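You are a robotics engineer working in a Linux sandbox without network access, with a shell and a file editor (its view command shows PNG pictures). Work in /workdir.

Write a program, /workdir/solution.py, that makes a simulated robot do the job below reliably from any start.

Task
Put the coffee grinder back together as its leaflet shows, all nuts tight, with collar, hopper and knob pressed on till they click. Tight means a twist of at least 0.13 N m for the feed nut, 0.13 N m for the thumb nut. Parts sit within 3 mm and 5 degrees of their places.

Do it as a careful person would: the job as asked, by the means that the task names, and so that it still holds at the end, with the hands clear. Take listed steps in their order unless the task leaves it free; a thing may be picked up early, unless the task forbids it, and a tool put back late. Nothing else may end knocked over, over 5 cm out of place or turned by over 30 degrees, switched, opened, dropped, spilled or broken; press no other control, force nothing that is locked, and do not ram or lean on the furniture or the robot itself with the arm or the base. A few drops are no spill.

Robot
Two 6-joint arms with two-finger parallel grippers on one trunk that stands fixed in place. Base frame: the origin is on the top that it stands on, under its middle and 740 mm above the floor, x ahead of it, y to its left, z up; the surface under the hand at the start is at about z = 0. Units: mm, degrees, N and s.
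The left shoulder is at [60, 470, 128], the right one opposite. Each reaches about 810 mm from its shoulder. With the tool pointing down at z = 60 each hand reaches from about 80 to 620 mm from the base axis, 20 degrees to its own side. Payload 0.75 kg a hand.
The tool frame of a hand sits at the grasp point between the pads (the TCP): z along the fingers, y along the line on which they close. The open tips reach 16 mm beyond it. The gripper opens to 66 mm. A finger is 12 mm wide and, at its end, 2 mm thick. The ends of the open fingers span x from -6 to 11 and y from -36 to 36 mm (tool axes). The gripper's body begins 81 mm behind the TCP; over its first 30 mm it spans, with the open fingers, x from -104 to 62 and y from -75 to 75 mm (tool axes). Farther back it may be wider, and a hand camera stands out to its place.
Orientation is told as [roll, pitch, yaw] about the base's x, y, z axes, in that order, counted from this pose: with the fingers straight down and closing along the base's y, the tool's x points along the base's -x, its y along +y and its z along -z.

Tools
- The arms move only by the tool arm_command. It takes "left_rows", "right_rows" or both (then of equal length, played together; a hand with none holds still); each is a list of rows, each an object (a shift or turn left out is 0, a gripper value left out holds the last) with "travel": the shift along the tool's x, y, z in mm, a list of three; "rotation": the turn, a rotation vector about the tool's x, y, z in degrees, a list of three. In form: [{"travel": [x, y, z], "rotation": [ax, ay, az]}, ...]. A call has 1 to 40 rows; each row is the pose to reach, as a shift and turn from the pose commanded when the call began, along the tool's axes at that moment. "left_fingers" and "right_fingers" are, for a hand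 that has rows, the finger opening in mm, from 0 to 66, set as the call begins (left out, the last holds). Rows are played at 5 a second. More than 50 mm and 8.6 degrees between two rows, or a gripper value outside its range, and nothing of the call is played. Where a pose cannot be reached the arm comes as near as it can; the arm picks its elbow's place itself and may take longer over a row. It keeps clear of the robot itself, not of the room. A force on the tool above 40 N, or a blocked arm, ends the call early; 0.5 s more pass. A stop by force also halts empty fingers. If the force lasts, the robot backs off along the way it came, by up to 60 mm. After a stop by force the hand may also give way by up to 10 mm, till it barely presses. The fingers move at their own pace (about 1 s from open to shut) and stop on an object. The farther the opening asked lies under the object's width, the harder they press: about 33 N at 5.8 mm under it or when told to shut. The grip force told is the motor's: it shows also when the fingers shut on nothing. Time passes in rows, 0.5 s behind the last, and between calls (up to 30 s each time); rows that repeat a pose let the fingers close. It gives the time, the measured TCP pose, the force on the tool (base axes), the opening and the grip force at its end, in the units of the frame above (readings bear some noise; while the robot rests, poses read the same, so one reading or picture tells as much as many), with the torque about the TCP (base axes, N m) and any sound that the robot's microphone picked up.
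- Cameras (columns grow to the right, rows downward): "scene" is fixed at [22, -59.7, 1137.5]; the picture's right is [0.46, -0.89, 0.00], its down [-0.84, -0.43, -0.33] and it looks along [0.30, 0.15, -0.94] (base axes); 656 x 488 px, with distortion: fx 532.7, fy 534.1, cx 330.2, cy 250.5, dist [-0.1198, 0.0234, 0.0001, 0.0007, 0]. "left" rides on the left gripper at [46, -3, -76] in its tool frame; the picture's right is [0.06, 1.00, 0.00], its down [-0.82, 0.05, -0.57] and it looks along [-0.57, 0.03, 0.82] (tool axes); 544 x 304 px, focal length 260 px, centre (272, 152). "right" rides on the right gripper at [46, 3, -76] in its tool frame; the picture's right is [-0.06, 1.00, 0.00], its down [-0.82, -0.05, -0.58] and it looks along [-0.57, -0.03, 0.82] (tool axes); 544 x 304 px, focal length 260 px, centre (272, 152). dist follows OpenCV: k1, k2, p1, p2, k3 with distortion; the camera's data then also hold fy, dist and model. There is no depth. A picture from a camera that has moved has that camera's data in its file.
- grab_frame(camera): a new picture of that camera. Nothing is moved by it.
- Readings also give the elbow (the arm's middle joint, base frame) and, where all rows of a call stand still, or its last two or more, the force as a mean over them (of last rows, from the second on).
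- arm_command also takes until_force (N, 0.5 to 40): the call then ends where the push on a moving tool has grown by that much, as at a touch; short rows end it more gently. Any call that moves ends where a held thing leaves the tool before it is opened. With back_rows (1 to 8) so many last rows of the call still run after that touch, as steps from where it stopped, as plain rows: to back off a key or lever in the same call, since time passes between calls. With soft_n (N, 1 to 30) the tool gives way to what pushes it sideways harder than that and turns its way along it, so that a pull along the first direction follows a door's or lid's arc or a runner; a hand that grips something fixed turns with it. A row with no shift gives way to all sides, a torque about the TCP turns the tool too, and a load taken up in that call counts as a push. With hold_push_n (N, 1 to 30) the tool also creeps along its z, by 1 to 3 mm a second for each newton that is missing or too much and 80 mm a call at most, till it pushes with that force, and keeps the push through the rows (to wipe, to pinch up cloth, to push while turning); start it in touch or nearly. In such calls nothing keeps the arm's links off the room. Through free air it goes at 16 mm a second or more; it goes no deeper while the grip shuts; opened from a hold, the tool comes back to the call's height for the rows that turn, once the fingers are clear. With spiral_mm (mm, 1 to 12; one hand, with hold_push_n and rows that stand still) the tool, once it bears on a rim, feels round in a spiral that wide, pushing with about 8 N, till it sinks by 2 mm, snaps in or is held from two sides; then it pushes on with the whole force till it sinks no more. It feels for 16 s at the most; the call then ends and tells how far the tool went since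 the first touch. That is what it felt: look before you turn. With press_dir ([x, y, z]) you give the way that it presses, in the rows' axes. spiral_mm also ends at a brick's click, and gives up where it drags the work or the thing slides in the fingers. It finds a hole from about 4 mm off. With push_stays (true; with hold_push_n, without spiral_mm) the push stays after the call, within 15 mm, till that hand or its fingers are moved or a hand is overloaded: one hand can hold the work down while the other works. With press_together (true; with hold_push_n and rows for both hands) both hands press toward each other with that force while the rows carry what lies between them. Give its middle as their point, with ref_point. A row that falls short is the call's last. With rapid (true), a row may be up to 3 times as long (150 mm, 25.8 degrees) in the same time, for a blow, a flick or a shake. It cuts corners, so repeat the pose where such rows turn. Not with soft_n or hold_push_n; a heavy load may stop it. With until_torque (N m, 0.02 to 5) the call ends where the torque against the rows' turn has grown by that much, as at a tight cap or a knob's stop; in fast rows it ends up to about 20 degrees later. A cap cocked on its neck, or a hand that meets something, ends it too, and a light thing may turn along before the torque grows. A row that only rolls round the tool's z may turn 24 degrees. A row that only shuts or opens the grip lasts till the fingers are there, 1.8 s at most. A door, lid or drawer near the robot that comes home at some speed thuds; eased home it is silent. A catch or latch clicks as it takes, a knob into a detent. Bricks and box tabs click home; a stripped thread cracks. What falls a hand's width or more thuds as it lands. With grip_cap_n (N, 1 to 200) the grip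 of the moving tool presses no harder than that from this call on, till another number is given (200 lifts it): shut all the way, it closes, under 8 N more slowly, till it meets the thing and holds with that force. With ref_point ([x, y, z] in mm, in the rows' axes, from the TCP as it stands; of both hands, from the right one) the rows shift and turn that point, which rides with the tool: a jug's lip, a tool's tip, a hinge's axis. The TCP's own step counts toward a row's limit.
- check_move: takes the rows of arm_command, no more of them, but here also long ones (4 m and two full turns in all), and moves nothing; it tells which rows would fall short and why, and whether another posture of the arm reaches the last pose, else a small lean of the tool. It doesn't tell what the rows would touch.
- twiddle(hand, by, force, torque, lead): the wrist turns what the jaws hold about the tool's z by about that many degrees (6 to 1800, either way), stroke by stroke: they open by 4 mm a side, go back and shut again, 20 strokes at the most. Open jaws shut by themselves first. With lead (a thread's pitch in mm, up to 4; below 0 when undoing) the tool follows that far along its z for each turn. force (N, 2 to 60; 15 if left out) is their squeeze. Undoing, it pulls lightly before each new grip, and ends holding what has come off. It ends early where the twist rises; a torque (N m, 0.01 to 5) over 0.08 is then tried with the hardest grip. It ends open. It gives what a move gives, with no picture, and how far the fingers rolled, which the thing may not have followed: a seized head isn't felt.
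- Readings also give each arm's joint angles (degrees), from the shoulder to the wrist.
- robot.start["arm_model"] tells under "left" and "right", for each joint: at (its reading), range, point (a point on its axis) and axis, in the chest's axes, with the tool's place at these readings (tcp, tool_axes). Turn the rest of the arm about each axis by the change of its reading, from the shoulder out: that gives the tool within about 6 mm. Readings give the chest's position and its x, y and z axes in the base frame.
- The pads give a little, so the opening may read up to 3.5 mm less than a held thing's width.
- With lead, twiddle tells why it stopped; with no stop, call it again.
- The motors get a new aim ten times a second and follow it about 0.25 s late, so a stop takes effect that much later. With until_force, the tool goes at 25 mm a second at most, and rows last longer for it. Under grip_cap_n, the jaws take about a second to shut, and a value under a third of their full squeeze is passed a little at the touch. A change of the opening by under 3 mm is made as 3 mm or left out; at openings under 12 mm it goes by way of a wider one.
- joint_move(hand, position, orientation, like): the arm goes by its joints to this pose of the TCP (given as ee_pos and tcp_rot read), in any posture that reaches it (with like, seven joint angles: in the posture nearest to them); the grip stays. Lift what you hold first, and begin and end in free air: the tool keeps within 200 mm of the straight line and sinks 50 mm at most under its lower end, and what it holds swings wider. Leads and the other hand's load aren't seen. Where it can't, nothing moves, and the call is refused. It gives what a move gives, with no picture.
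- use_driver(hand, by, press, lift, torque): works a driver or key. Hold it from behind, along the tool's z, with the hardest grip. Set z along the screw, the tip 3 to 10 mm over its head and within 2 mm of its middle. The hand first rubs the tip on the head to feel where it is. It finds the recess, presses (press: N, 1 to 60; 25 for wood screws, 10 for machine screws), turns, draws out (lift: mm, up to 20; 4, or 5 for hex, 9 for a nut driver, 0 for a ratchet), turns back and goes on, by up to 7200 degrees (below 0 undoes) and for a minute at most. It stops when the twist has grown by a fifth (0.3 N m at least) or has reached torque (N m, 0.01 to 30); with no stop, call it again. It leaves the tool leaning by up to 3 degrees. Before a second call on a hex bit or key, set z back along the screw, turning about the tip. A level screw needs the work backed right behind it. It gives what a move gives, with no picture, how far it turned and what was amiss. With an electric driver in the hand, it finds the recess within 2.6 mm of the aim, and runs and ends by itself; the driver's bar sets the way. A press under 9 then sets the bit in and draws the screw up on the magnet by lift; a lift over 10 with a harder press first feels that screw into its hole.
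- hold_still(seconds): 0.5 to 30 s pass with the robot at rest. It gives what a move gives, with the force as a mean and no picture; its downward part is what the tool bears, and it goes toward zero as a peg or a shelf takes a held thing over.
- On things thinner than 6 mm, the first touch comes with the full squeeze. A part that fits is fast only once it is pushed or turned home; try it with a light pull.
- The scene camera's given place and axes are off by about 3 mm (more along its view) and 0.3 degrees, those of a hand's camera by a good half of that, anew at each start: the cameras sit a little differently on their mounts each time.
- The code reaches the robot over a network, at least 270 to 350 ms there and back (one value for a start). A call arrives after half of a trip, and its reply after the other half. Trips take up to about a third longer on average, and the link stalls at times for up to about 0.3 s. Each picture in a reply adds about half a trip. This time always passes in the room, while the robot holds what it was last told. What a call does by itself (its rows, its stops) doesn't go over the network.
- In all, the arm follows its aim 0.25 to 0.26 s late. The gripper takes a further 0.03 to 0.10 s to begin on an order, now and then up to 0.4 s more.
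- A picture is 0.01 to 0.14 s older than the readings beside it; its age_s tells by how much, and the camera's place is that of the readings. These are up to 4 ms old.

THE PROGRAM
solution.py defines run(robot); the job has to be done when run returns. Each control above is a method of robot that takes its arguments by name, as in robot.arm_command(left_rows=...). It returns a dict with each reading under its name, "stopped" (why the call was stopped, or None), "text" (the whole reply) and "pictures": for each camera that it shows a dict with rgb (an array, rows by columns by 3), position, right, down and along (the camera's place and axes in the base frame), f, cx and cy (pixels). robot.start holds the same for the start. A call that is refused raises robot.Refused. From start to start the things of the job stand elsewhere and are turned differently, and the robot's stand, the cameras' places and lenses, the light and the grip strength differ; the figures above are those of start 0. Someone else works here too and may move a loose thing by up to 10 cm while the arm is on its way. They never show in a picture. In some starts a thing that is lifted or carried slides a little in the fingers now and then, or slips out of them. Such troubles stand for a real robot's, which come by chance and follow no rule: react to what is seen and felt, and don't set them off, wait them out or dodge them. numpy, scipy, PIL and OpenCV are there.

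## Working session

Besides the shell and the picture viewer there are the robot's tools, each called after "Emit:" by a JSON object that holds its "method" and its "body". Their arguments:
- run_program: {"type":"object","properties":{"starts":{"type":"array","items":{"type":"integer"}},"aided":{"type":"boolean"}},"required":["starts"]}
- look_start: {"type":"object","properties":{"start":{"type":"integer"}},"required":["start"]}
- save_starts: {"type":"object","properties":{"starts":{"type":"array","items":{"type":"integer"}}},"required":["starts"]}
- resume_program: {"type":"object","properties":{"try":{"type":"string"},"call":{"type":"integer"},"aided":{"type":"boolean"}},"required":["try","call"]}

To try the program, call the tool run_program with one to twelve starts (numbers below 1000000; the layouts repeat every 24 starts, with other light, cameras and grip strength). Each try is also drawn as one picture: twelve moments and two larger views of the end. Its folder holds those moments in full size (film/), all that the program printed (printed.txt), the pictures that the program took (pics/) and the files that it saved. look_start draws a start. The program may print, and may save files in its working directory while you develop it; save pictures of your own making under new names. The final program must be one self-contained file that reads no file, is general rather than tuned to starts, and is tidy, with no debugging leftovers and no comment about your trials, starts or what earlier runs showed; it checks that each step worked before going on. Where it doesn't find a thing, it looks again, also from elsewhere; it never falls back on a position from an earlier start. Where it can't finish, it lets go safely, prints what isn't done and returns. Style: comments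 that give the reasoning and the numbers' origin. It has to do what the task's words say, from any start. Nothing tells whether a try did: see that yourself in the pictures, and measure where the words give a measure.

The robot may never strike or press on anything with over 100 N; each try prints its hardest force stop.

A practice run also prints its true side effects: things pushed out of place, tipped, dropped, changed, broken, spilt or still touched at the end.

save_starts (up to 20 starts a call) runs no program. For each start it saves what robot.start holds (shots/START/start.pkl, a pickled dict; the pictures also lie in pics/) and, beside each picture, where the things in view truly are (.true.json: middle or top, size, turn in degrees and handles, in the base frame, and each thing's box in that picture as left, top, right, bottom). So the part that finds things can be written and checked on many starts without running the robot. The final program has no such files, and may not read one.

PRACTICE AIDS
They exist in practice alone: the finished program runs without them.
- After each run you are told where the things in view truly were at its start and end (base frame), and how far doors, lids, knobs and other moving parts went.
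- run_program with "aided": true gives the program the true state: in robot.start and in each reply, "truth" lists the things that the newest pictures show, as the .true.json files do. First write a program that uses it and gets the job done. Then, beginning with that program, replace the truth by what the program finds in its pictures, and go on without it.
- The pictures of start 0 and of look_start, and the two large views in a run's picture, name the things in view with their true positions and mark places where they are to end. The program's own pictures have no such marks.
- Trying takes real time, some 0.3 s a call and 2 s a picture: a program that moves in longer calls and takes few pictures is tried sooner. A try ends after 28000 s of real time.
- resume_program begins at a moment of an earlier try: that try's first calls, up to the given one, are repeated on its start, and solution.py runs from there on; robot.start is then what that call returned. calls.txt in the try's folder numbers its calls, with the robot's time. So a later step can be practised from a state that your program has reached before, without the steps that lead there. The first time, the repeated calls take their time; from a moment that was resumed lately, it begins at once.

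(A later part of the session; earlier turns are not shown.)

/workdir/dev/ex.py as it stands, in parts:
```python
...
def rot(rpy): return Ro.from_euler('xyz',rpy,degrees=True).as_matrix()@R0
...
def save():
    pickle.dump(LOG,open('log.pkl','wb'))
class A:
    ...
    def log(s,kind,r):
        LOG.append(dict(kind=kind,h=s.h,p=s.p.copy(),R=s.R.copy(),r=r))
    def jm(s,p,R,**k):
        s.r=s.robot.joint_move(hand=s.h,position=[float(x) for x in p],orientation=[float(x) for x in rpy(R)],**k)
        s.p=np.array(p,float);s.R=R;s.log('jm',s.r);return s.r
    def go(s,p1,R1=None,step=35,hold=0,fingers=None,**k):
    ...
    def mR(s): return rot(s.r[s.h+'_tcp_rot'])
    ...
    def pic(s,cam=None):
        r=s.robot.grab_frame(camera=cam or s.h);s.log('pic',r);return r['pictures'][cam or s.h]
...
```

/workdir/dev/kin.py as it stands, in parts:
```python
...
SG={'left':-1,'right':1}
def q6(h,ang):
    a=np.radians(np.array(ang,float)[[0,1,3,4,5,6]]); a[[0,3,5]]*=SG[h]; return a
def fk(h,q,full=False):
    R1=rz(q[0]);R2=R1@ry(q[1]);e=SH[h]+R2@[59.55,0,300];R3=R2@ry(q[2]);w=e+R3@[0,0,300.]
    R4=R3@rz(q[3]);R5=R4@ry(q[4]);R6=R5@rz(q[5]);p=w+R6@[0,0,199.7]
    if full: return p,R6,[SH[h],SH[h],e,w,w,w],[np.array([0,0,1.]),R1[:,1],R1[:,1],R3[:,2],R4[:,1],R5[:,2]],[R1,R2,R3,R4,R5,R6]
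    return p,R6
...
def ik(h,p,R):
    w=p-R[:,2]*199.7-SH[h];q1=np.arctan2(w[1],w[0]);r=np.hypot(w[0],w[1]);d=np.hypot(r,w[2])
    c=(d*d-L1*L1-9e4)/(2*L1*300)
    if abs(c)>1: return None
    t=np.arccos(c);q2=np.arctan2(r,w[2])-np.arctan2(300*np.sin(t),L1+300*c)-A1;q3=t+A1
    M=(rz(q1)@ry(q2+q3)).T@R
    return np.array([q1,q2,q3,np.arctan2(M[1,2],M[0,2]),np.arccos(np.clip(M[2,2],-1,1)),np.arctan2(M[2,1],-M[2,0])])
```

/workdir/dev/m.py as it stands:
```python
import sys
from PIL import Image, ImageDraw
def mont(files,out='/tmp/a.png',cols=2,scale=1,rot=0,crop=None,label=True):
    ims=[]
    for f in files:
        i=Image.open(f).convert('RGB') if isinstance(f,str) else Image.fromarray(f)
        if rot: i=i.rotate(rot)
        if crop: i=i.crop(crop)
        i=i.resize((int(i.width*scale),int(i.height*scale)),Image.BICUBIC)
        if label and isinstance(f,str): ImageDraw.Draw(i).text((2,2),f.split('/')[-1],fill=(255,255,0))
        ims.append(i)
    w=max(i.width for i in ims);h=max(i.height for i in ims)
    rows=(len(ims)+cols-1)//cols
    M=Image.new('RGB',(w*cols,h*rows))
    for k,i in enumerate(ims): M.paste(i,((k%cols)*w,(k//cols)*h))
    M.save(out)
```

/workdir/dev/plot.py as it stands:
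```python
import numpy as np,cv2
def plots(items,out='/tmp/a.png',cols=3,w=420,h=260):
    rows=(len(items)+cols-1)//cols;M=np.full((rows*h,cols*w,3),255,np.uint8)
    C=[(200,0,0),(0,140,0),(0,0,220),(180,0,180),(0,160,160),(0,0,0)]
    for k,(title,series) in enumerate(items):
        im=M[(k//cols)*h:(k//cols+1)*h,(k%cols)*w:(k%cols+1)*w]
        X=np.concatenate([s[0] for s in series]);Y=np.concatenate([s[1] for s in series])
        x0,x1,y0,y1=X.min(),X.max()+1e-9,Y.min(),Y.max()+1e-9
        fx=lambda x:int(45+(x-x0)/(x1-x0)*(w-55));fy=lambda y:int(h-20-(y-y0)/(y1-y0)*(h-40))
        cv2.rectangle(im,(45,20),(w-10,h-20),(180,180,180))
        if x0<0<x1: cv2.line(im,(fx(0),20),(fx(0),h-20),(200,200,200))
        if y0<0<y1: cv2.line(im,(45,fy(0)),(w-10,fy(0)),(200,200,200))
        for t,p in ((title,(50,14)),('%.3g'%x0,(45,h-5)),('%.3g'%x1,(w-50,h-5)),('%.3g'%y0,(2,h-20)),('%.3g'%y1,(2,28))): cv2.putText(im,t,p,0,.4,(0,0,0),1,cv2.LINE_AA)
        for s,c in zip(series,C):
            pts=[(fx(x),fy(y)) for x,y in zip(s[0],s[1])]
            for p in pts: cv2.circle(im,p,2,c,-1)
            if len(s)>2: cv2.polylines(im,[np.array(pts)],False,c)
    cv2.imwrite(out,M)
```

Emit:
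{"method": "run_program", "body": {"starts": [3]}}

```text
start 3: the program ran to its end; ended at 102 s after 94 calls; force stops 0; side effects: none; picture: runs/006_start3/film.png
truly, at the start (base frame, mm): grinder motor base middle [337.0, 5.0, 88.0], turned -95.0 degrees; thrust washer middle [530.0, -42.0, 4.0], turned -157.0 degrees; burr carrier middle [468.0, 386.0, 6.0], turned 32.0 degrees; lower burr middle [416.0, 281.0, 4.0], turned 66.0 degrees; die spring middle [284.0, 206.0, 8.0], turned 81.0 degrees; die spring middle [483.0, 36.0, 8.0], turned 67.0 degrees; upper burr holder middle [364.0, 177.0, 17.0], turned 89.0 degrees; bean guard middle [487.0, -226.0, 11.0], turned -27.0 degrees; hopper lid middle [336.0, -203.0, 15.0], turned -149.0 degrees; grounds spout middle [305.0, 316.0, 21.0], turned 94.0 degrees; cleaning brush middle [365.0, -131.0, 34.0], turned 125.0 degrees; dosing cup middle [149.0, -36.0, 28.0], turned 163.0 degrees; feed nut middle [320.0, 264.0, 13.0], turned -125.0 degrees; thumb nut middle [145.0, -275.0, 10.0], turned 22.0 degrees; thumb nut middle [477.0, -82.0, 10.0], turned -87.0 degrees; thumb nut middle [57.0, -139.0, 10.0], turned -113.0 degrees
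truly, at the end (base frame, mm): grinder motor base middle [337.0, 5.0, 88.0], turned -95.0 degrees; thrust washer middle [530.0, -42.0, 4.0], turned -157.0 degrees; burr carrier middle [468.0, 386.0, 6.0], turned 32.0 degrees; lower burr middle [416.0, 281.0, 4.0], turned 66.0 degrees; die spring middle [284.0, 206.0, 8.0], turned 81.0 degrees; die spring middle [483.0, 36.0, 8.0], turned 67.0 degrees; upper burr holder middle [364.0, 177.0, 17.0], turned 89.0 degrees; bean guard middle [487.0, -226.0, 11.0], turned -27.0 degrees; hopper lid middle [336.0, -203.0, 15.0], turned -149.0 degrees; grounds spout middle [305.0, 316.0, 21.0], turned 94.0 degrees; cleaning brush middle [365.0, -131.0, 34.0], turned 125.0 degrees; dosing cup middle [149.0, -36.0, 28.0], turned 163.0 degrees; feed nut middle [320.0, 264.0, 13.0], turned -125.0 degrees; thumb nut middle [145.0, -275.0, 10.0], turned 22.0 degrees; thumb nut middle [477.0, -82.0, 10.0], turned -87.0 degrees; thumb nut middle [57.0, -139.0, 10.0], turned -113.0 degrees
```

```bash
cd /workdir; cat > dev/fit3.py <<'E'
import pickle,numpy as np,sys
sys.path.insert(0,'/workdir/dev')
from ex import *
from kin import *
from plot import plots
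np.set_printoptions(precision=2,suppress=True,linewidth=160)
LOG=pickle.load(open(sys.argv[1]+'/log.pkl','rb'));h='left'
qc=np.degrees([ik(h,l['p'],l['R']) for l in LOG]);qm=np.degrees([q6(h,l['r']['left_joint angles']) for l in LOG])
n=np.arange(len(LOG))
F=np.array([l['r']['left_wrist_force'] for l in LOG])
plots([('q%d'%j,[(n,qc[:,j]-qc[0,j],1),(n,qm[:,j]-qc[0,j],1)]) for j in range(6)]+[('F%d'%j,[(n,F[:,j],1)]) for j in range(3)],w=520)
print([l['r']['t'] for l in LOG][:6])
E
python3 dev/fit3.py runs/006_start3
```

```text
[1.6, 2.6, 3.7, 4.7, 5.8, 6.8]
```

View /tmp/a.png

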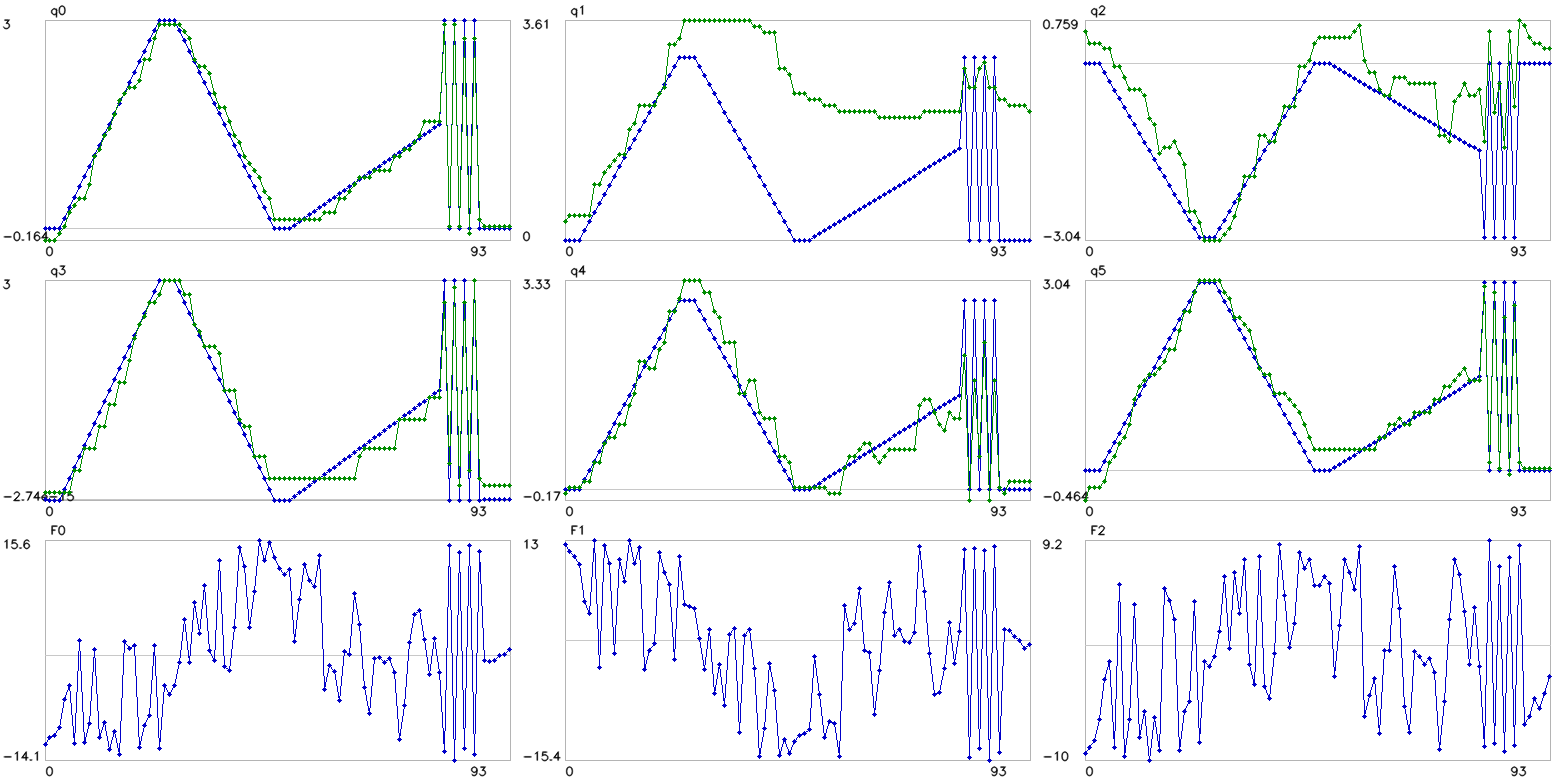

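```bash
cd /workdir; cat > solution.py <<'E'
import sys; sys.path.insert(0,'/workdir/dev')
from ex import *
from kin import *
def run(robot):
    L=A(robot,'left')
    L.jm([380,200,270],rot([0,0,-45]))
    p0=L.p.copy()
    for i in range(10): L.go(p0)
    for i in range(20): L.go(p0+[0.01*(i%2),0,0])
    for i in range(20): L.go(p0+[0.2*(i%2),0,0])
    for i in range(20): L.go(p0+[1*(i%2),0,0])
    for i in range(20): L.go(p0+[1*(i%2),0,0],hold=5)
    for i in range(20): L.go(p0+[0,0,-1*i])
    for i in range(20): L.go(p0+[0,0,-20-1*i],hold=5)
    for i in range(20): L.go(p0+[0,0,-40-30*(i%2)],step=5)
    save()
E
cat > dev/fit3.py <<'E'
import pickle,numpy as np,sys
sys.path.insert(0,'/workdir/dev')
from ex import *
from kin import *
from plot import plots
np.set_printoptions(precision=2,suppress=True,linewidth=160)
LOG=pickle.load(open(sys.argv[1]+'/log.pkl','rb'));h='left'
qc=np.degrees([ik(h,l['p'],l['R']) for l in LOG]);qm=np.degrees([q6(h,l['r']['left_joint angles']) for l in LOG])
n=np.arange(len(LOG))
F=np.array([l['r']['left_wrist_force'] for l in LOG]);E=np.array([l['r']['left_ee_pos']-l['p'] for l in LOG])
plots([('q%d err'%j,[(n,qm[:,j]-qc[:,j],1)]) for j in range(6)]+[('pos err %d'%j,[(n,E[:,j],1)]) for j in range(3)]+[('F%d'%j,[(n,F[:,j],1)]) for j in range(3)],w=520,h=200)
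E
```

```text
(no output)
```

Emit:
{"method": "run_program", "body": {"starts": [3]}}

```text
start 3: the program ran to its end; ended at 218 s after 151 calls; force stops 0; side effects: none; picture: runs/007_start3/film.png
truly, at the start (base frame, mm): grinder motor base middle [337.0, 5.0, 88.0], turned -95.0 degrees; thrust washer middle [530.0, -42.0, 4.0], turned -157.0 degrees; burr carrier middle [468.0, 386.0, 6.0], turned 32.0 degrees; lower burr middle [416.0, 281.0, 4.0], turned 66.0 degrees; die spring middle [284.0, 206.0, 8.0], turned 81.0 degrees; die spring middle [483.0, 36.0, 8.0], turned 67.0 degrees; upper burr holder middle [364.0, 177.0, 17.0], turned 89.0 degrees; bean guard middle [487.0, -226.0, 11.0], turned -27.0 degrees; hopper lid middle [336.0, -203.0, 15.0], turned -149.0 degrees; grounds spout middle [305.0, 316.0, 21.0], turned 94.0 degrees; cleaning brush middle [365.0, -131.0, 34.0], turned 125.0 degrees; dosing cup middle [149.0, -36.0, 28.0], turned 163.0 degrees; feed nut middle [320.0, 264.0, 13.0], turned -125.0 degrees; thumb nut middle [145.0, -275.0, 10.0], turned 22.0 degrees; thumb nut middle [477.0, -82.0, 10.0], turned -87.0 degrees; thumb nut middle [57.0, -139.0, 10.0], turned -113.0 degrees
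truly, at the end (base frame, mm): grinder motor base middle [337.0, 5.0, 88.0], turned -95.0 degrees; thrust washer middle [530.0, -42.0, 4.0], turned -157.0 degrees; burr carrier middle [468.0, 386.0, 6.0], turned 32.0 degrees; lower burr middle [416.0, 281.0, 4.0], turned 66.0 degrees; die spring middle [284.0, 206.0, 8.0], turned 81.0 degrees; die spring middle [483.0, 36.0, 8.0], turned 67.0 degrees; upper burr holder middle [364.0, 177.0, 17.0], turned 89.0 degrees; bean guard middle [487.0, -226.0, 11.0], turned -27.0 degrees; hopper lid middle [336.0, -203.0, 15.0], turned -149.0 degrees; grounds spout middle [305.0, 316.0, 21.0], turned 94.0 degrees; cleaning brush middle [365.0, -131.0, 34.0], turned 125.0 degrees; dosing cup middle [149.0, -36.0, 28.0], turned 163.0 degrees; feed nut middle [320.0, 264.0, 13.0], turned -125.0 degrees; thumb nut middle [145.0, -275.0, 10.0], turned 22.0 degrees; thumb nut middle [477.0, -82.0, 10.0], turned -87.0 degrees; thumb nut middle [57.0, -139.0, 10.0], turned -113.0 degrees
```

```bash
cd /workdir; python3 dev/fit3.py runs/007_start3
```

```text
(no output)
```

View /tmp/a.png

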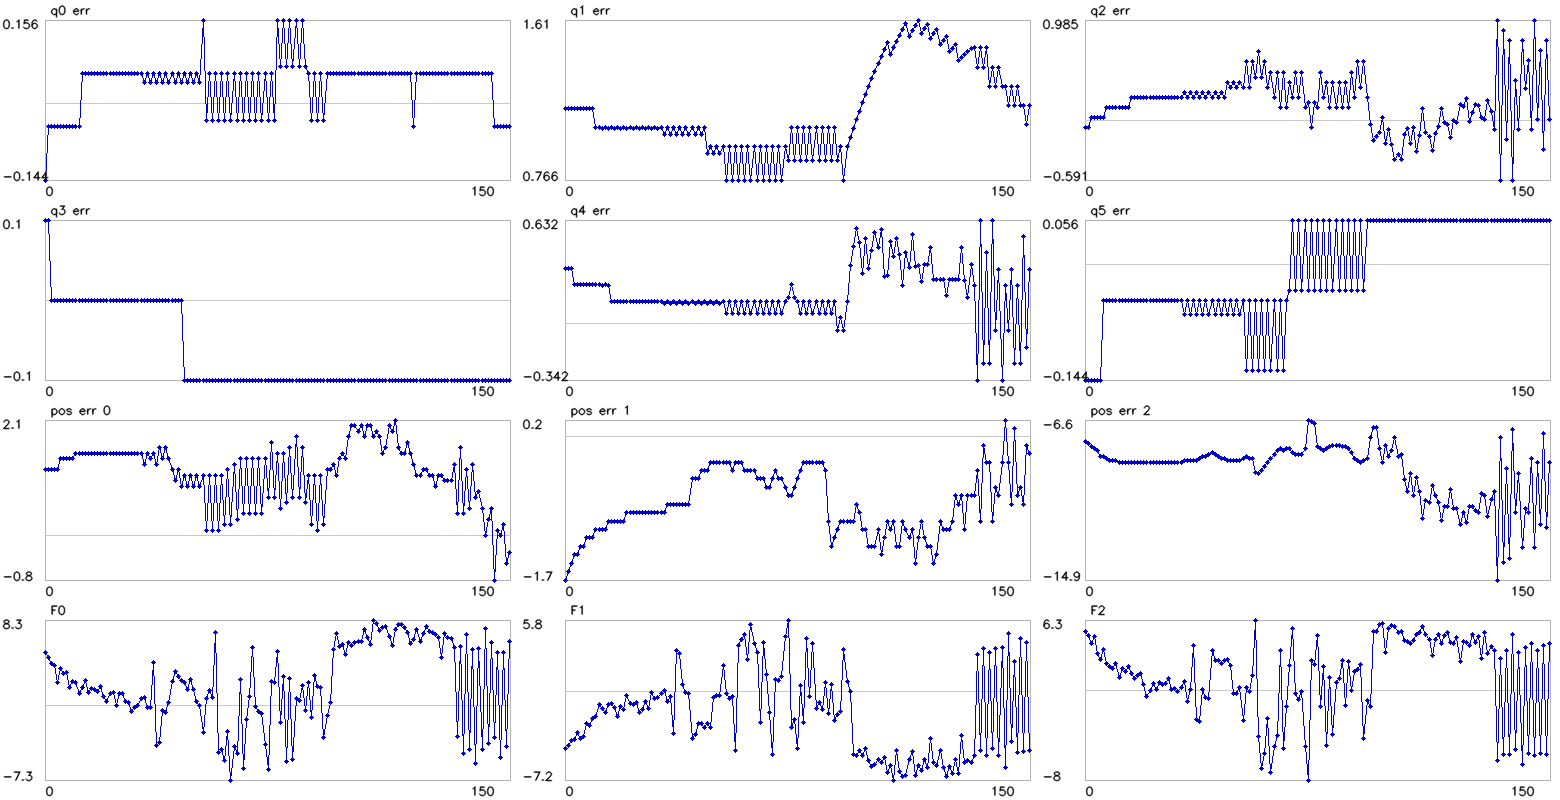

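```bash
cd /workdir; cat >> dev/kin.py <<'E'
def jac(h,q):
    p,R,O,A,_=fk(h,q,True)
    return np.array([np.r_[np.cross(a,p-o),a] for o,a in zip(O,A)]).T
def grav(h,q,com=(-8,0,100)):
    p,R,O,A,Rs=fk(h,q,True)
    ms=[(0.79,O[1]+Rs[1]@[20,0,206]),(0.32,O[2]+Rs[2]@[0,0,105]),(0.41,O[2]+Rs[2]@[0,0,250]),(0.11,O[3]+Rs[4]@[0,0,47]),(0.42+.17,O[3]+R@com)]
    first=[0,0,1,2,3,4]
    return np.array([sum(np.cross(c-O[j],[0,0,-9.81e-3*m])@A[j] for m,c in ms[first[j]:]) for j in range(6)])
def tau(h,r):
    return jac(h,q6(h,r[h+'_joint angles'])).T@np.r_[np.array(r[h+'_wrist_force'])/1000,r[h+'_torque']]
E
cat > dev/fit4.py <<'E'
import pickle,numpy as np,sys
sys.path.insert(0,'/workdir/dev')
from ex import *
from kin import *
from plot import plots
np.set_printoptions(precision=2,suppress=True,linewidth=160)
S=[[] for _ in range(6)];S2=[[] for _ in range(6)];h='left'
for run in sys.argv[1:]:
    LOG=[l for l in pickle.load(open(run+'/log.pkl','rb')) if l['h']==h and l['kind']!='pic']
    E=[];T=[];G=[]
    for i,l in enumerate(LOG):
        if l['r']['stopped']: break
        qc=ik(h,l['p'],l['R']);qm=q6(h,l['r']['left_joint angles'])
        E+=[np.degrees(qm-qc)];T+=[tau(h,l['r'])];G+=[grav(h,qm)]
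    E,T,G=map(np.array,(E,T,G))
    for j in range(6): S[j].append((T[:,j],E[:,j]));S2[j].append((G[:,j] if j else np.arange(len(T)),T[:,j]))
plots([('err%d vs tau'%j,S[j]) for j in range(6)]+[('tau%d vs grav'%j,S2[j]) for j in range(6)],h=210)
E
python3 dev/fit4.py runs/005_start0 runs/006_start3 runs/007_start3
```

```text
(no output)
```

View /tmp/a.png

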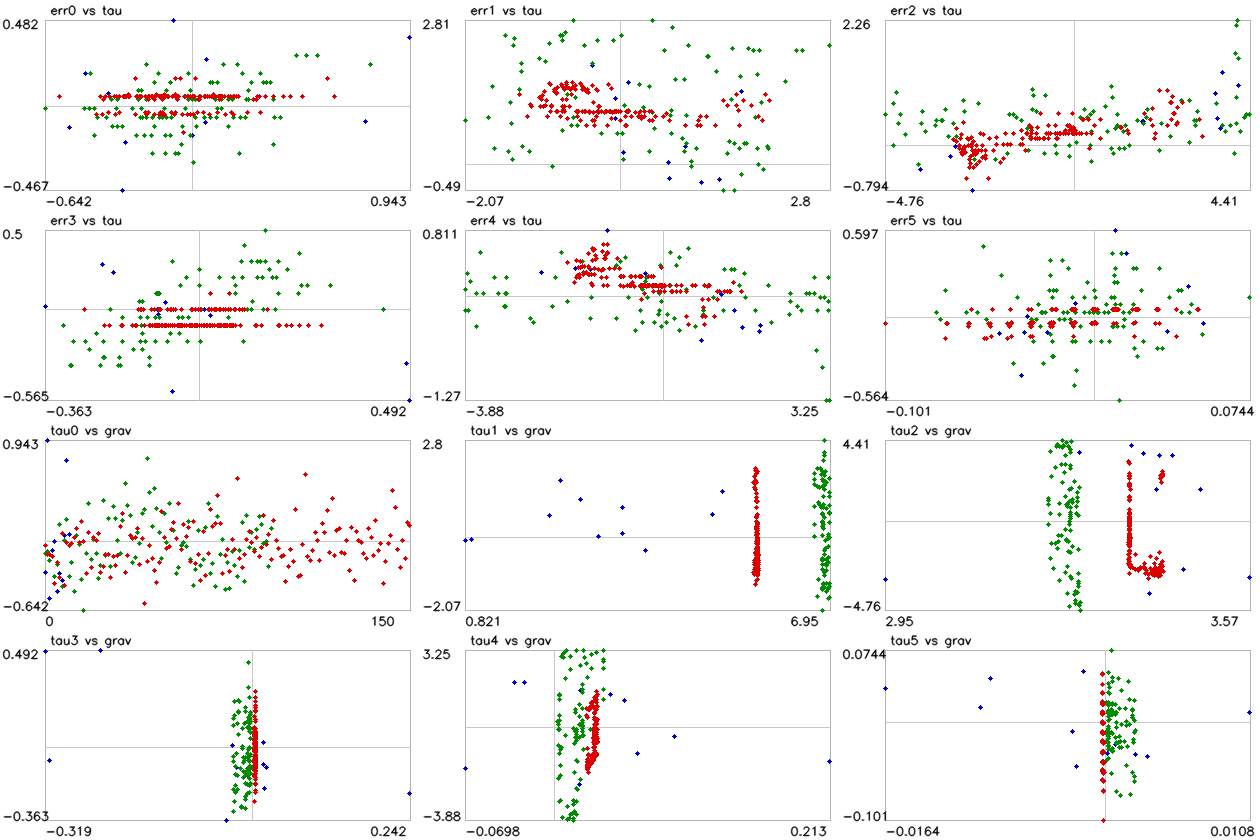

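```bash
cd /workdir; cat > solution.py <<'E'
import sys; sys.path.insert(0,'/workdir/dev')
from ex import *
from kin import *
def run(robot):
    L=A(robot,'left');Rr=A(robot,'right')
    L.go([250,350,300],rot([0,0,0]),fingers=0,hold=5);L.pic()
    R=rot([0,-40,90])
    Rr.go([330,-130,200],R,fingers=0)
    Rr.go([362,-80,130],R)
    Rr.go([372,-50,60],R);Rr.pic()
    for i in range(18):
        r=Rr.go(Rr.p+[0,6,0],step=3)
        print(r['right_ee_pos'],r['right_wrist_force'])
        if r['stopped']: break
    Rr.go(Rr.p+[0,-60,100]);Rr.pic()
    L.go([250,300,120],rot([0,0,0]),fingers=30,hold=5);L.pic()
    Rr.go([330,-30,330],rot([0,-60,90]),fingers=66)
    L.go([400,180,300],rot([0,0,-20]),fingers=66,hold=5);Rr.pic()
    L.go([400,180,300],rot([0,0,-90]),fingers=66,hold=5);Rr.pic()
    robot.grab_frame(camera='scene')
    save()
E
```

```text
(no output)
```

Emit:
{"method": "run_program", "body": {"starts": [1]}}

```text
start 1: the program ran to its end; ended at 54 s after 34 calls; force stops 0; side effects: none; picture: runs/008_start1/film.png
truly, at the start (base frame, mm): grinder motor base middle [362.0, 25.0, 88.0], turned -90.0 degrees; thrust washer middle [438.0, 159.0, 4.0], turned -94.0 degrees; burr carrier middle [204.0, 302.0, 6.0], turned 45.0 degrees; lower burr middle [372.0, 432.0, 4.0], turned -110.0 degrees; die spring middle [574.0, 37.0, 8.0], turned -72.0 degrees; die spring middle [434.0, 403.0, 8.0], turned 42.0 degrees; upper burr holder middle [433.0, 307.0, 17.0], turned -119.0 degrees; bean guard middle [524.0, -87.0, 11.0], turned -50.0 degrees; hopper lid middle [193.0, -117.0, 15.0], turned 89.0 degrees; grounds spout middle [280.0, 281.0, 21.0], turned 46.0 degrees; cleaning brush middle [271.0, 134.0, 34.0], turned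 80.0 degrees; dosing cup middle [420.0, -190.0, 28.0], turned -76.0 degrees; feed nut middle [319.0, 226.0, 13.0], turned 53.0 degrees; thumb nut middle [265.0, 205.0, 10.0], turned 137.0 degrees; thumb nut middle [197.0, -183.0, 10.0], turned 92.0 degrees; thumb nut middle [155.0, -15.0, 10.0], turned 35.0 degrees
truly, at the end (base frame, mm): grinder motor base middle [389.0, 94.0, 88.0], turned -94.0 degrees; thrust washer middle [440.0, 181.0, 4.0], turned -86.0 degrees; burr carrier middle [204.0, 302.0, 6.0], turned 45.0 degrees; lower burr middle [372.0, 432.0, 4.0], turned -110.0 degrees; die spring middle [257.0, 423.0, 8.0], turned 130.0 degrees; die spring middle [574.0, 37.0, 8.0], turned -72.0 degrees; die spring middle [434.0, 403.0, 8.0], turned 42.0 degrees; upper burr holder middle [433.0, 307.0, 17.0], turned -119.0 degrees; bean guard middle [524.0, -87.0, 11.0], turned -50.0 degrees; hopper lid middle [193.0, -117.0, 15.0], turned 89.0 degrees; grounds spout middle [280.0, 281.0, 21.0], turned 46.0 degrees; cleaning brush middle [271.0, 134.0, 34.0], turned 80.0 degrees; dosing cup middle [420.0, -190.0, 28.0], turned -76.0 degrees; feed nut middle [319.0, 226.0, 13.0], turned 53.0 degrees; thumb nut middle [265.0, 205.0, 10.0], turned 137.0 degrees; thumb nut middle [197.0, -183.0, 10.0], turned 92.0 degrees
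[370.7, -45.9, 63.8] [-7.8, -7.6, 1.2]
[372.7, -39.4, 63.8] [-7.0, -7.7, 1.6]
[371.5, -33.8, 62.6] [-8.1, -9.9, 2.0]
[373.0, -34.3, 57.1] [-13.6, -21.1, 1.0]
[372.9, -29.3, 56.3] [-13.5, -23.0, 0.4]
[373.2, -23.9, 55.3] [-13.3, -22.6, 0.6]
[368.8, -14.0, 56.3] [-16.5, -21.8, 0.9]
[367.9, -8.9, 56.5] [-16.6, -24.1, 1.0]
[365.9, -1.1, 57.0] [-16.3, -20.3, 1.5]
[365.7, 5.1, 57.4] [-17.5, -23.2, 2.3]
[368.1, 10.0, 57.9] [-18.5, -24.9, 3.6]
[370.2, 15.1, 58.2] [-16.3, -24.9, 2.4]
[371.8, 20.7, 58.3] [-16.1, -24.1, 2.3]
[373.1, 26.8, 58.8] [-15.9, -24.1, 2.0]
[373.5, 33.6, 59.5] [-15.1, -24.5, 2.0]
[373.6, 38.7, 60.0] [-16.7, -26.2, 4.4]
[373.6, 46.2, 60.7] [-15.5, -25.7, 2.7]
[373.6, 52.6, 61.2] [-15.0, -25.0, 2.5]
```

```bash
cd /workdir; python3 - <<'E'
import sys,glob;sys.path.insert(0,'dev')
from m import *
fs=[f for f in sorted(glob.glob('runs/008_start1/pics/*.png')) if '000_' not in f]
mont(fs[:6],'/tmp/a.png',3,1,180)
E
```

```text
(no output)
```

View /tmp/a.png

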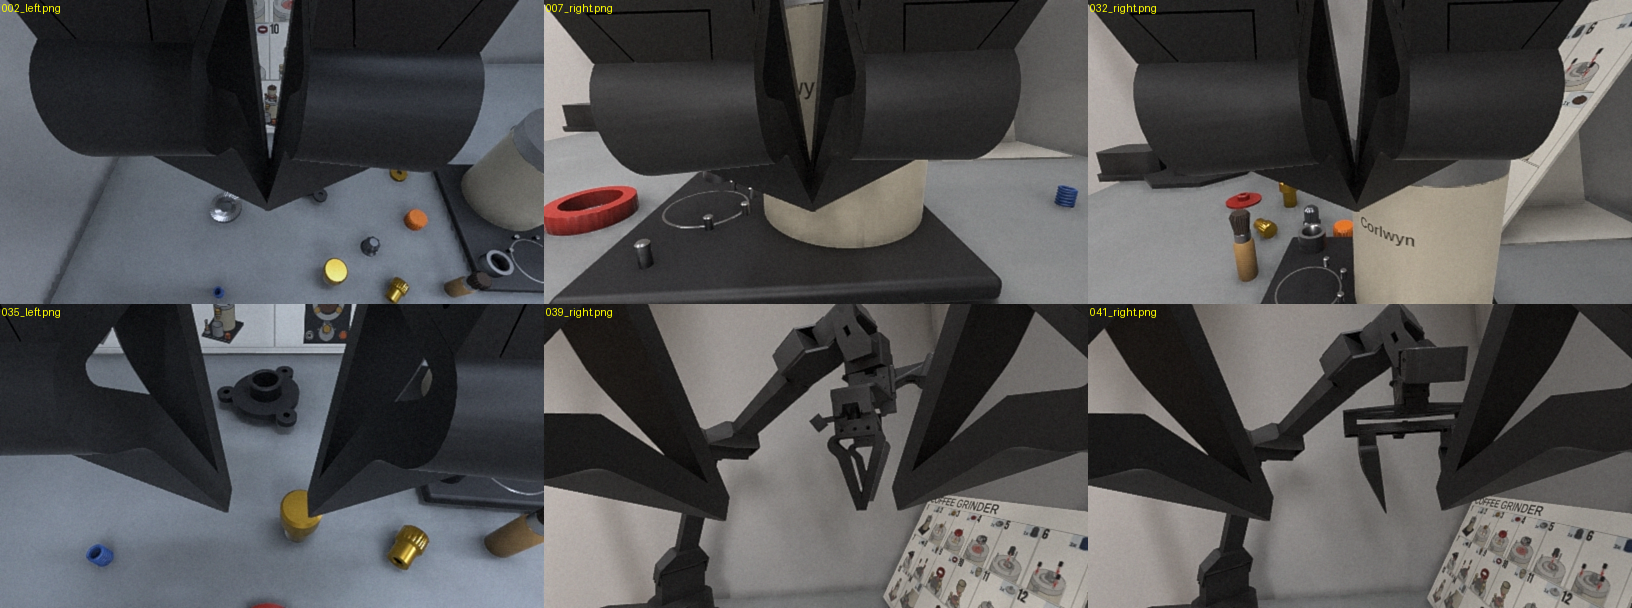

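```bash
cd /workdir; python3 - <<'E'
import sys,glob,pickle;sys.path.insert(0,'dev')
from m import *
from ex import *
from kin import *
import cv2
np.set_printoptions(precision=2,suppress=True,linewidth=160)
ims=[]
for h in ('left','right'):
    E=np.zeros((304,544));M=[];G=[]
    for s in range(20):
        d=pickle.load(open(f'shots/{s}/start.pkl','rb'));c=d['pictures'][h];R=rot(d[h+'_tcp_rot'])
        M+=[np.r_[R.T@(c['position']-d[h+'_ee_pos']),R.T@c['along']*100,c['f'],c['cx'],c['cy']]]
        g=cv2.cvtColor(c['rgb'],cv2.COLOR_RGB2GRAY).astype(float);G+=[g]
        E+=g<55
    M=np.array(M);print(h,M.mean(0),M.std(0))
    ims+=[np.dstack([(E/20*255).astype(np.uint8)]*3)]
mont(ims,'/tmp/a.png',2,2.5,0,(130,50,410,200))
E
```

```text
left [ 46.39  -2.47 -76.08 -57.41   3.45  81.81 260.2  272.   152.  ] [0.61 0.48 0.16 0.08 0.07 0.05 0.   0.   0.  ]
right [ 46.54   2.72 -75.17 -57.41  -3.43  81.8  260.2  272.   152.  ] [0.28 0.27 0.15 0.09 0.11 0.06 0.   0.   0.  ]
```

View /tmp/a.png

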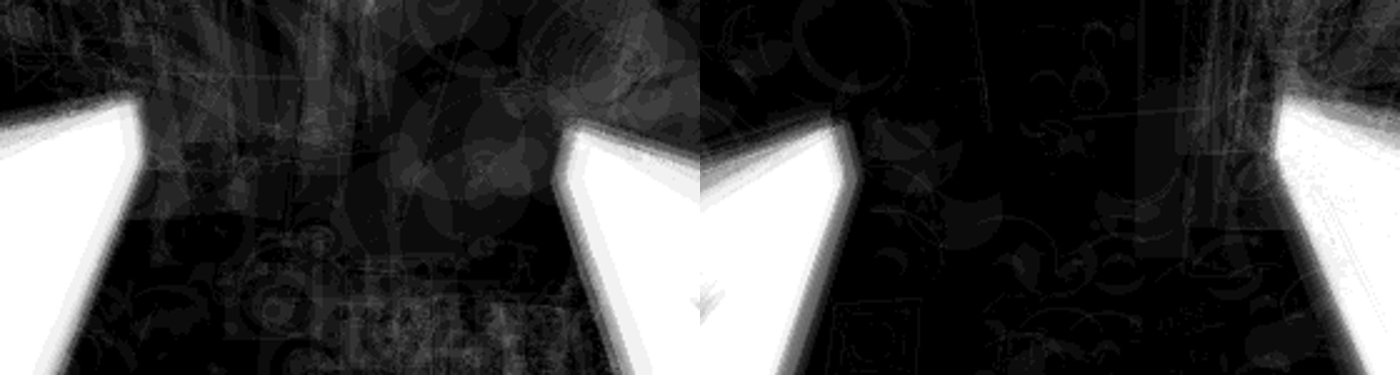

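```bash
cd /workdir; df -h . | tail -1; cat > solution.py <<'E'
import sys; sys.path.insert(0,'/workdir/dev')
from ex import *
from kin import *
np.set_printoptions(precision=1,suppress=True,linewidth=200)
def run(robot):
    L=A(robot,'left');h='left';Rr=A(robot,'right')
    rng=np.random.default_rng(0)
    out=[]
    for mode,PLAY in (('cart',None),('play',np.radians([.1,.6,.25,.15,.2,.1])),('play0',np.radians([0,.5,.1,0,0,0]))):
      for base in ([340,130,240],):
        R=rot([0,0,-50]);L.jm(np.array(base)+[0,0,40],R);d=np.zeros(6);qprev=ik(h,L.mp,L.mR)
        errs=[]
        for t in range(8):
            tgt=np.array(base)+rng.uniform(-15,15,3);es=[]
            for it in range(14):
                if it>=8: tgt=tgt-[0,0,1.5]
                q=ik(h,L.mp,L.mR);e=np.r_[tgt-L.mp,Ro.from_matrix(R@L.mR.T).as_rotvec()]
                if PLAY is None: L.go(L.p+e[:3]*(1 if it>=8 or it==0 else .8))
                else:
                    W=np.r_[1/.2,1/.2,1/.5,np.ones(3)/np.radians(.7)];J=jac(h,q)*W[:,None]
                    best=None
                    for mask in ([1,1,1,1,1,1],[1,0,1,1,1,1],[0,1,1,1,1,1],[0,0,1,1,1,1]):
                        m=np.array(mask,bool);dq=np.zeros(6);dq[m]=np.linalg.lstsq(J[:,m],e*W,rcond=None)[0]
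                        slack=np.where(m,np.abs(d+np.sign(dq)*PLAY),0)
                        c=np.sum((J@dq-e*W)**2)+m[0]*1+m[1]*(1.5+6*slack[1]/PLAY[1]/2)
                        if best is None or c<best[0]: best=(c,dq)
                    dq=best[1];mv=np.abs(dq)>np.radians(.02)
                    dc=np.where(mv,dq+d+np.sign(dq)*PLAY,0)
                    L.go(*fk(h,ik(h,L.p,L.R)+dc))
                    d=np.clip(d+ik(h,L.mp,L.mR)-q-dc,-PLAY,PLAY)
                es.append(np.r_[tgt-L.mp,np.degrees(np.linalg.norm(Ro.from_matrix(R@L.mR.T).as_rotvec()[:2]))])
            errs.append(es)
        errs=np.array(errs)
        print(mode,'lat',np.sqrt((errs[:,:,:2]**2).sum(2).mean(0)),'\n   z',np.sqrt((errs[:,:,2]**2).mean(0)),'\n   tilt',errs[:,:,3].mean(0))
    save()
E
```

```text
/dev/vda        252G  1.6G   80G   2% /
```

Emit:
{"method": "run_program", "body": {"starts": [3]}}

```text
start 3: the program ran to its end; ended at 359 s after 339 calls; force stops 0; side effects: none; picture: runs/009_start3/film.png
truly, at the start (base frame, mm): grinder motor base middle [337.0, 5.0, 88.0], turned -95.0 degrees; thrust washer middle [530.0, -42.0, 4.0], turned -157.0 degrees; burr carrier middle [468.0, 386.0, 6.0], turned 32.0 degrees; lower burr middle [416.0, 281.0, 4.0], turned 66.0 degrees; die spring middle [284.0, 206.0, 8.0], turned 81.0 degrees; die spring middle [483.0, 36.0, 8.0], turned 67.0 degrees; upper burr holder middle [364.0, 177.0, 17.0], turned 89.0 degrees; bean guard middle [487.0, -226.0, 11.0], turned -27.0 degrees; hopper lid middle [336.0, -203.0, 15.0], turned -149.0 degrees; grounds spout middle [305.0, 316.0, 21.0], turned 94.0 degrees; cleaning brush middle [365.0, -131.0, 34.0], turned 125.0 degrees; dosing cup middle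 [149.0, -36.0, 28.0], turned 163.0 degrees; feed nut middle [320.0, 264.0, 13.0], turned -125.0 degrees; thumb nut middle [145.0, -275.0, 10.0], turned 22.0 degrees; thumb nut middle [477.0, -82.0, 10.0], turned -87.0 degrees; thumb nut middle [57.0, -139.0, 10.0], turned -113.0 degrees
truly, at the end (base frame, mm): grinder motor base middle [337.0, 5.0, 88.0], turned -95.0 degrees; thrust washer middle [530.0, -42.0, 4.0], turned -157.0 degrees; burr carrier middle [468.0, 386.0, 6.0], turned 32.0 degrees; die spring middle [284.0, 206.0, 8.0], turned 81.0 degrees; die spring middle [483.0, 36.0, 8.0], turned 67.0 degrees; upper burr holder middle [364.0, 177.0, 17.0], turned 89.0 degrees; bean guard middle [487.0, -226.0, 11.0], turned -27.0 degrees; hopper lid middle [336.0, -203.0, 15.0], turned -149.0 degrees; grounds spout middle [305.0, 316.0, 21.0], turned 94.0 degrees; cleaning brush middle [365.0, -131.0, 34.0], turned 125.0 degrees; dosing cup middle [149.0, -36.0, 28.0], turned 163.0 degrees; feed nut middle [320.0, 264.0, 13.0], turned -125.0 degrees; thumb nut middle [145.0, -275.0, 10.0], turned 22.0 degrees; thumb nut middle [477.0, -82.0, 10.0], turned -87.0 degrees; thumb nut middle [57.0, -139.0, 10.0], turned -113.0 degrees; grind collar middle [121.0, 107.0, 7.0], turned 151.0 degrees
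cart lat [4.  0.8 0.9 0.7 0.7 0.6 0.7 0.8 0.8 0.7 0.6 0.4 0.7 0.7] 
   z [8.4 3.4 1.6 1.6 1.3 1.5 1.8 1.5 2.1 2.7 1.8 1.5 1.1 0.9] 
   tilt [1.4 1.4 1.3 1.4 1.4 1.5 1.5 1.5 1.4 1.4 1.5 1.5 1.6 1.7]
play lat [1.8 1.3 0.9 0.7 0.7 0.7 0.6 0.7 0.8 1.2 0.5 0.9 0.7 0.9] 
   z [2.8 1.9 1.3 0.8 0.3 0.2 0.7 1.1 2.8 3.6 1.8 3.2 2.8 1.9] 
   tilt [0.6 0.5 0.5 0.6 0.6 0.6 0.5 0.6 0.7 0.7 0.6 0.7 0.6 0.6]
play0 lat [1.9 1.2 1.  0.9 1.1 0.8 0.7 0.8 1.  0.9 0.8 1.  0.7 0.8] 
   z [4.4 1.5 2.6 1.6 1.3 1.1 1.  0.6 2.1 2.8 0.9 2.6 2.4 1.1] 
   tilt [0.7 0.7 0.8 0.7 0.7 0.7 0.7 0.8 0.8 0.8 0.8 0.8 0.9 0.8]
```

```bash
cd /workdir; ls dev runs; cat > solution.py <<'E'
import sys; sys.path.insert(0,'/workdir/dev')
from ex import *
from kin import *
SURVEY={'left':[(250,430,-10,0),(250,430,-60,5),(330,330,0,-10),(330,330,-70,0),(330,330,-140,10),(330,150,-10,0),(330,150,-60,-15),(330,150,-110,0),(330,150,-180,5),(200,130,-100,0),(200,130,-30,10),(200,130,30,0),(200,130,80,0),(170,280,-90,15),(170,280,-10,15)],
 'right':[(330,-250,10,0),(330,-250,70,5),(330,-250,130,0),(330,-100,0,-10),(330,-100,60,0),(330,-100,130,0),(330,-100,190,5),(190,-100,100,0),(190,-100,30,10),(190,-100,-30,0),(190,-100,-80,0),(170,-250,90,15),(170,-250,0,15)]}
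def run(robot):
    arms={h:A(robot,h) for h in SURVEY}
    for h,a in arms.items(): a.jm([230,-SG[h]*430,300],rot([0,0,0]))
    for h,a in arms.items():
        for x,y,yaw,pitch in SURVEY[h]:
            a.go([x,y,280],rot([0,pitch,yaw]),hold=2);a.pic()
        a.go([230,-SG[h]*430,300],rot([0,0,0]))
    robot.grab_frame(camera='scene')
    save()
E
```

```text
dev:
__pycache__
calib.py
ex.py
fit1.py
fit2.py
fit3.py
fit4.py
geo.py
kin.py
m.py
plot.py

runs:
002_start1
003_start0
004_start0
005_start0
005_start24
005_start48
006_start3
007_start3
008_start1
009_start3
```

Emit:
{"method": "run_program", "body": {"starts": [4,5]}}

```text
start 4: the program ran to its end; ended at 117 s after 61 calls; force stops 0; side effects: none; picture: runs/010_start4/film.png
truly, at the start (base frame, mm): grinder motor base middle [355.0, 13.0, 88.0], turned -82.0 degrees; thrust washer middle [277.0, 461.0, 4.0], turned 78.0 degrees; burr carrier middle [307.0, 342.0, 6.0], turned 132.0 degrees; lower burr middle [115.0, 310.0, 4.0], turned -71.0 degrees; die spring middle [519.0, 23.0, 8.0], turned -137.0 degrees; die spring middle [140.0, 15.0, 8.0], turned 60.0 degrees; die spring middle [365.0, 131.0, 8.0], turned 110.0 degrees; upper burr holder middle [314.0, 224.0, 17.0], turned 137.0 degrees; bean guard middle [473.0, -145.0, 11.0], turned 87.0 degrees; hopper lid middle [311.0, -297.0, 15.0], turned 97.0 degrees; grounds spout middle [215.0, 375.0, 21.0], turned -11.0 degrees; cleaning brush middle [435.0, -346.0, 34.0], turned 50.0 degrees; dosing cup middle [573.0, -51.0, 28.0], turned 44.0 degrees; feed nut middle [197.0, 249.0, 13.0], turned 9.0 degrees; thumb nut middle [257.0, -187.0, 10.0], turned 149.0 degrees; thumb nut middle [124.0, -199.0, 10.0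], turned -126.0 degrees
truly, at the end (base frame, mm): grinder motor base middle [355.0, 13.0, 88.0], turned -82.0 degrees; thrust washer middle [277.0, 461.0, 4.0], turned 78.0 degrees; burr carrier middle [307.0, 342.0, 6.0], turned 132.0 degrees; lower burr middle [115.0, 310.0, 4.0], turned -71.0 degrees; die spring middle [519.0, 23.0, 8.0], turned -137.0 degrees; die spring middle [140.0, 15.0, 8.0], turned 60.0 degrees; die spring middle [365.0, 131.0, 8.0], turned 110.0 degrees; upper burr holder middle [314.0, 224.0, 17.0], turned 137.0 degrees; bean guard middle [473.0, -145.0, 11.0], turned 87.0 degrees; hopper lid middle [311.0, -297.0, 15.0], turned 97.0 degrees; grounds spout middle [215.0, 375.0, 21.0], turned -11.0 degrees; cleaning brush middle [435.0, -346.0, 34.0], turned 50.0 degrees; dosing cup middle [573.0, -51.0, 28.0], turned 44.0 degrees; feed nut middle [197.0, 249.0, 13.0], turned 9.0 degrees; thumb nut middle [257.0, -187.0, 10.0], turned 149.0 degrees; thumb nut middle [124.0, -199.0, 10.0], turned -126.0 degrees
STOP stopped in row 4 (left hand): the arm was blocked; the commanded pose is now the measured one

start 5: the program ran to its end; ended at 113 s after 61 calls; force stops 0; side effects: none; picture: runs/010_start5/film.png
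truly, at the start (base frame, mm): grinder motor base middle [340.0, 116.0, 88.0], turned 18.0 degrees; thrust washer middle [314.0, 375.0, 4.0], turned -159.0 degrees; burr carrier middle [395.0, 370.0, 6.0], turned 51.0 degrees; lower burr middle [89.0, 171.0, 4.0], turned 99.0 degrees; die spring middle [463.0, 476.0, 8.0], turned 57.0 degrees; upper burr holder middle [543.0, 83.0, 17.0], turned -51.0 degrees; bean guard middle [582.0, -66.0, 11.0], turned -122.0 degrees; hopper lid middle [502.0, -264.0, 15.0], turned -121.0 degrees; grounds spout middle [211.0, -29.0, 21.0], turned 160.0 degrees; cleaning brush middle [472.0, 348.0, 34.0], turned 39.0 degrees; dosing cup middle [381.0, -291.0, 28.0], turned 94.0 degrees; feed nut middle [111.0, 232.0, 13.0], turned -128.0 degrees; thumb nut middle [127.0, -79.0, 10.0], turned -65.0 degrees; thumb nut middle [451.0, -47.0, 10.0], turned -39.0 degrees; thumb nut middle [208.0, -92.0, 10.0], turned 130.0 degrees; grind collar middle [160.0, 91.0, 7.0], turned -150.0 degrees
truly, at the end (base frame, mm): grinder motor base middle [340.0, 116.0, 88.0], turned 18.0 degrees; thrust washer middle [314.0, 375.0, 4.0], turned -159.0 degrees; burr carrier middle [395.0, 370.0, 6.0], turned 51.0 degrees; lower burr middle [89.0, 171.0, 4.0], turned 99.0 degrees; die spring middle [151.0, 193.0, 8.0], turned 110.0 degrees; die spring middle [150.0, 290.0, 8.0], turned 157.0 degrees; upper burr holder middle [543.0, 83.0, 17.0], turned -51.0 degrees; bean guard middle [582.0, -66.0, 11.0], turned -122.0 degrees; hopper lid middle [502.0, -264.0, 15.0], turned -121.0 degrees; grounds spout middle [211.0, -29.0, 21.0], turned 160.0 degrees; cleaning brush middle [472.0, 348.0, 34.0], turned 39.0 degrees; dosing cup middle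 [381.0, -291.0, 28.0], turned 94.0 degrees; feed nut middle [111.0, 232.0, 13.0], turned -128.0 degrees; thumb nut middle [127.0, -79.0, 10.0], turned -65.0 degrees; thumb nut middle [451.0, -47.0, 10.0], turned -39.0 degrees; thumb nut middle [208.0, -92.0, 10.0], turned 130.0 degrees
```

```bash
cd /workdir; python3 - <<'E'
import sys,glob,pickle;sys.path.insert(0,'dev')
from m import *
L=pickle.load(open('runs/010_start4/log.pkl','rb'))
for i,l in enumerate(L):
    if l['r']['stopped']: print(i,L[i-2]['p'],l['p'],l['r']['left_ee_pos'],l['r']['left_tcp_rot'],l['r']['left_joint angles'],l['r']['left_elbow'],l['r']['left_wrist_force'])
fs=[f for f in sorted(glob.glob('runs/010_start5/pics/*.png')) if '000_' not in f]
mont([fs[i] for i in (0,1,3,5,7,9,11,13,15,18,22,25)],'/tmp/a.png',3,1,180)
E
```

```text
32 [170. 280. 280.] [230. 430. 300.] [195.3, 329.1, 281.4] [0.9, 10.9, -6.1] [40.7, -24.1, 0.0, 104.3, 5.8, 109.3, 35.9] [7.9, 514.1, 425.8] [1.0, 8.6, -3.1]
```

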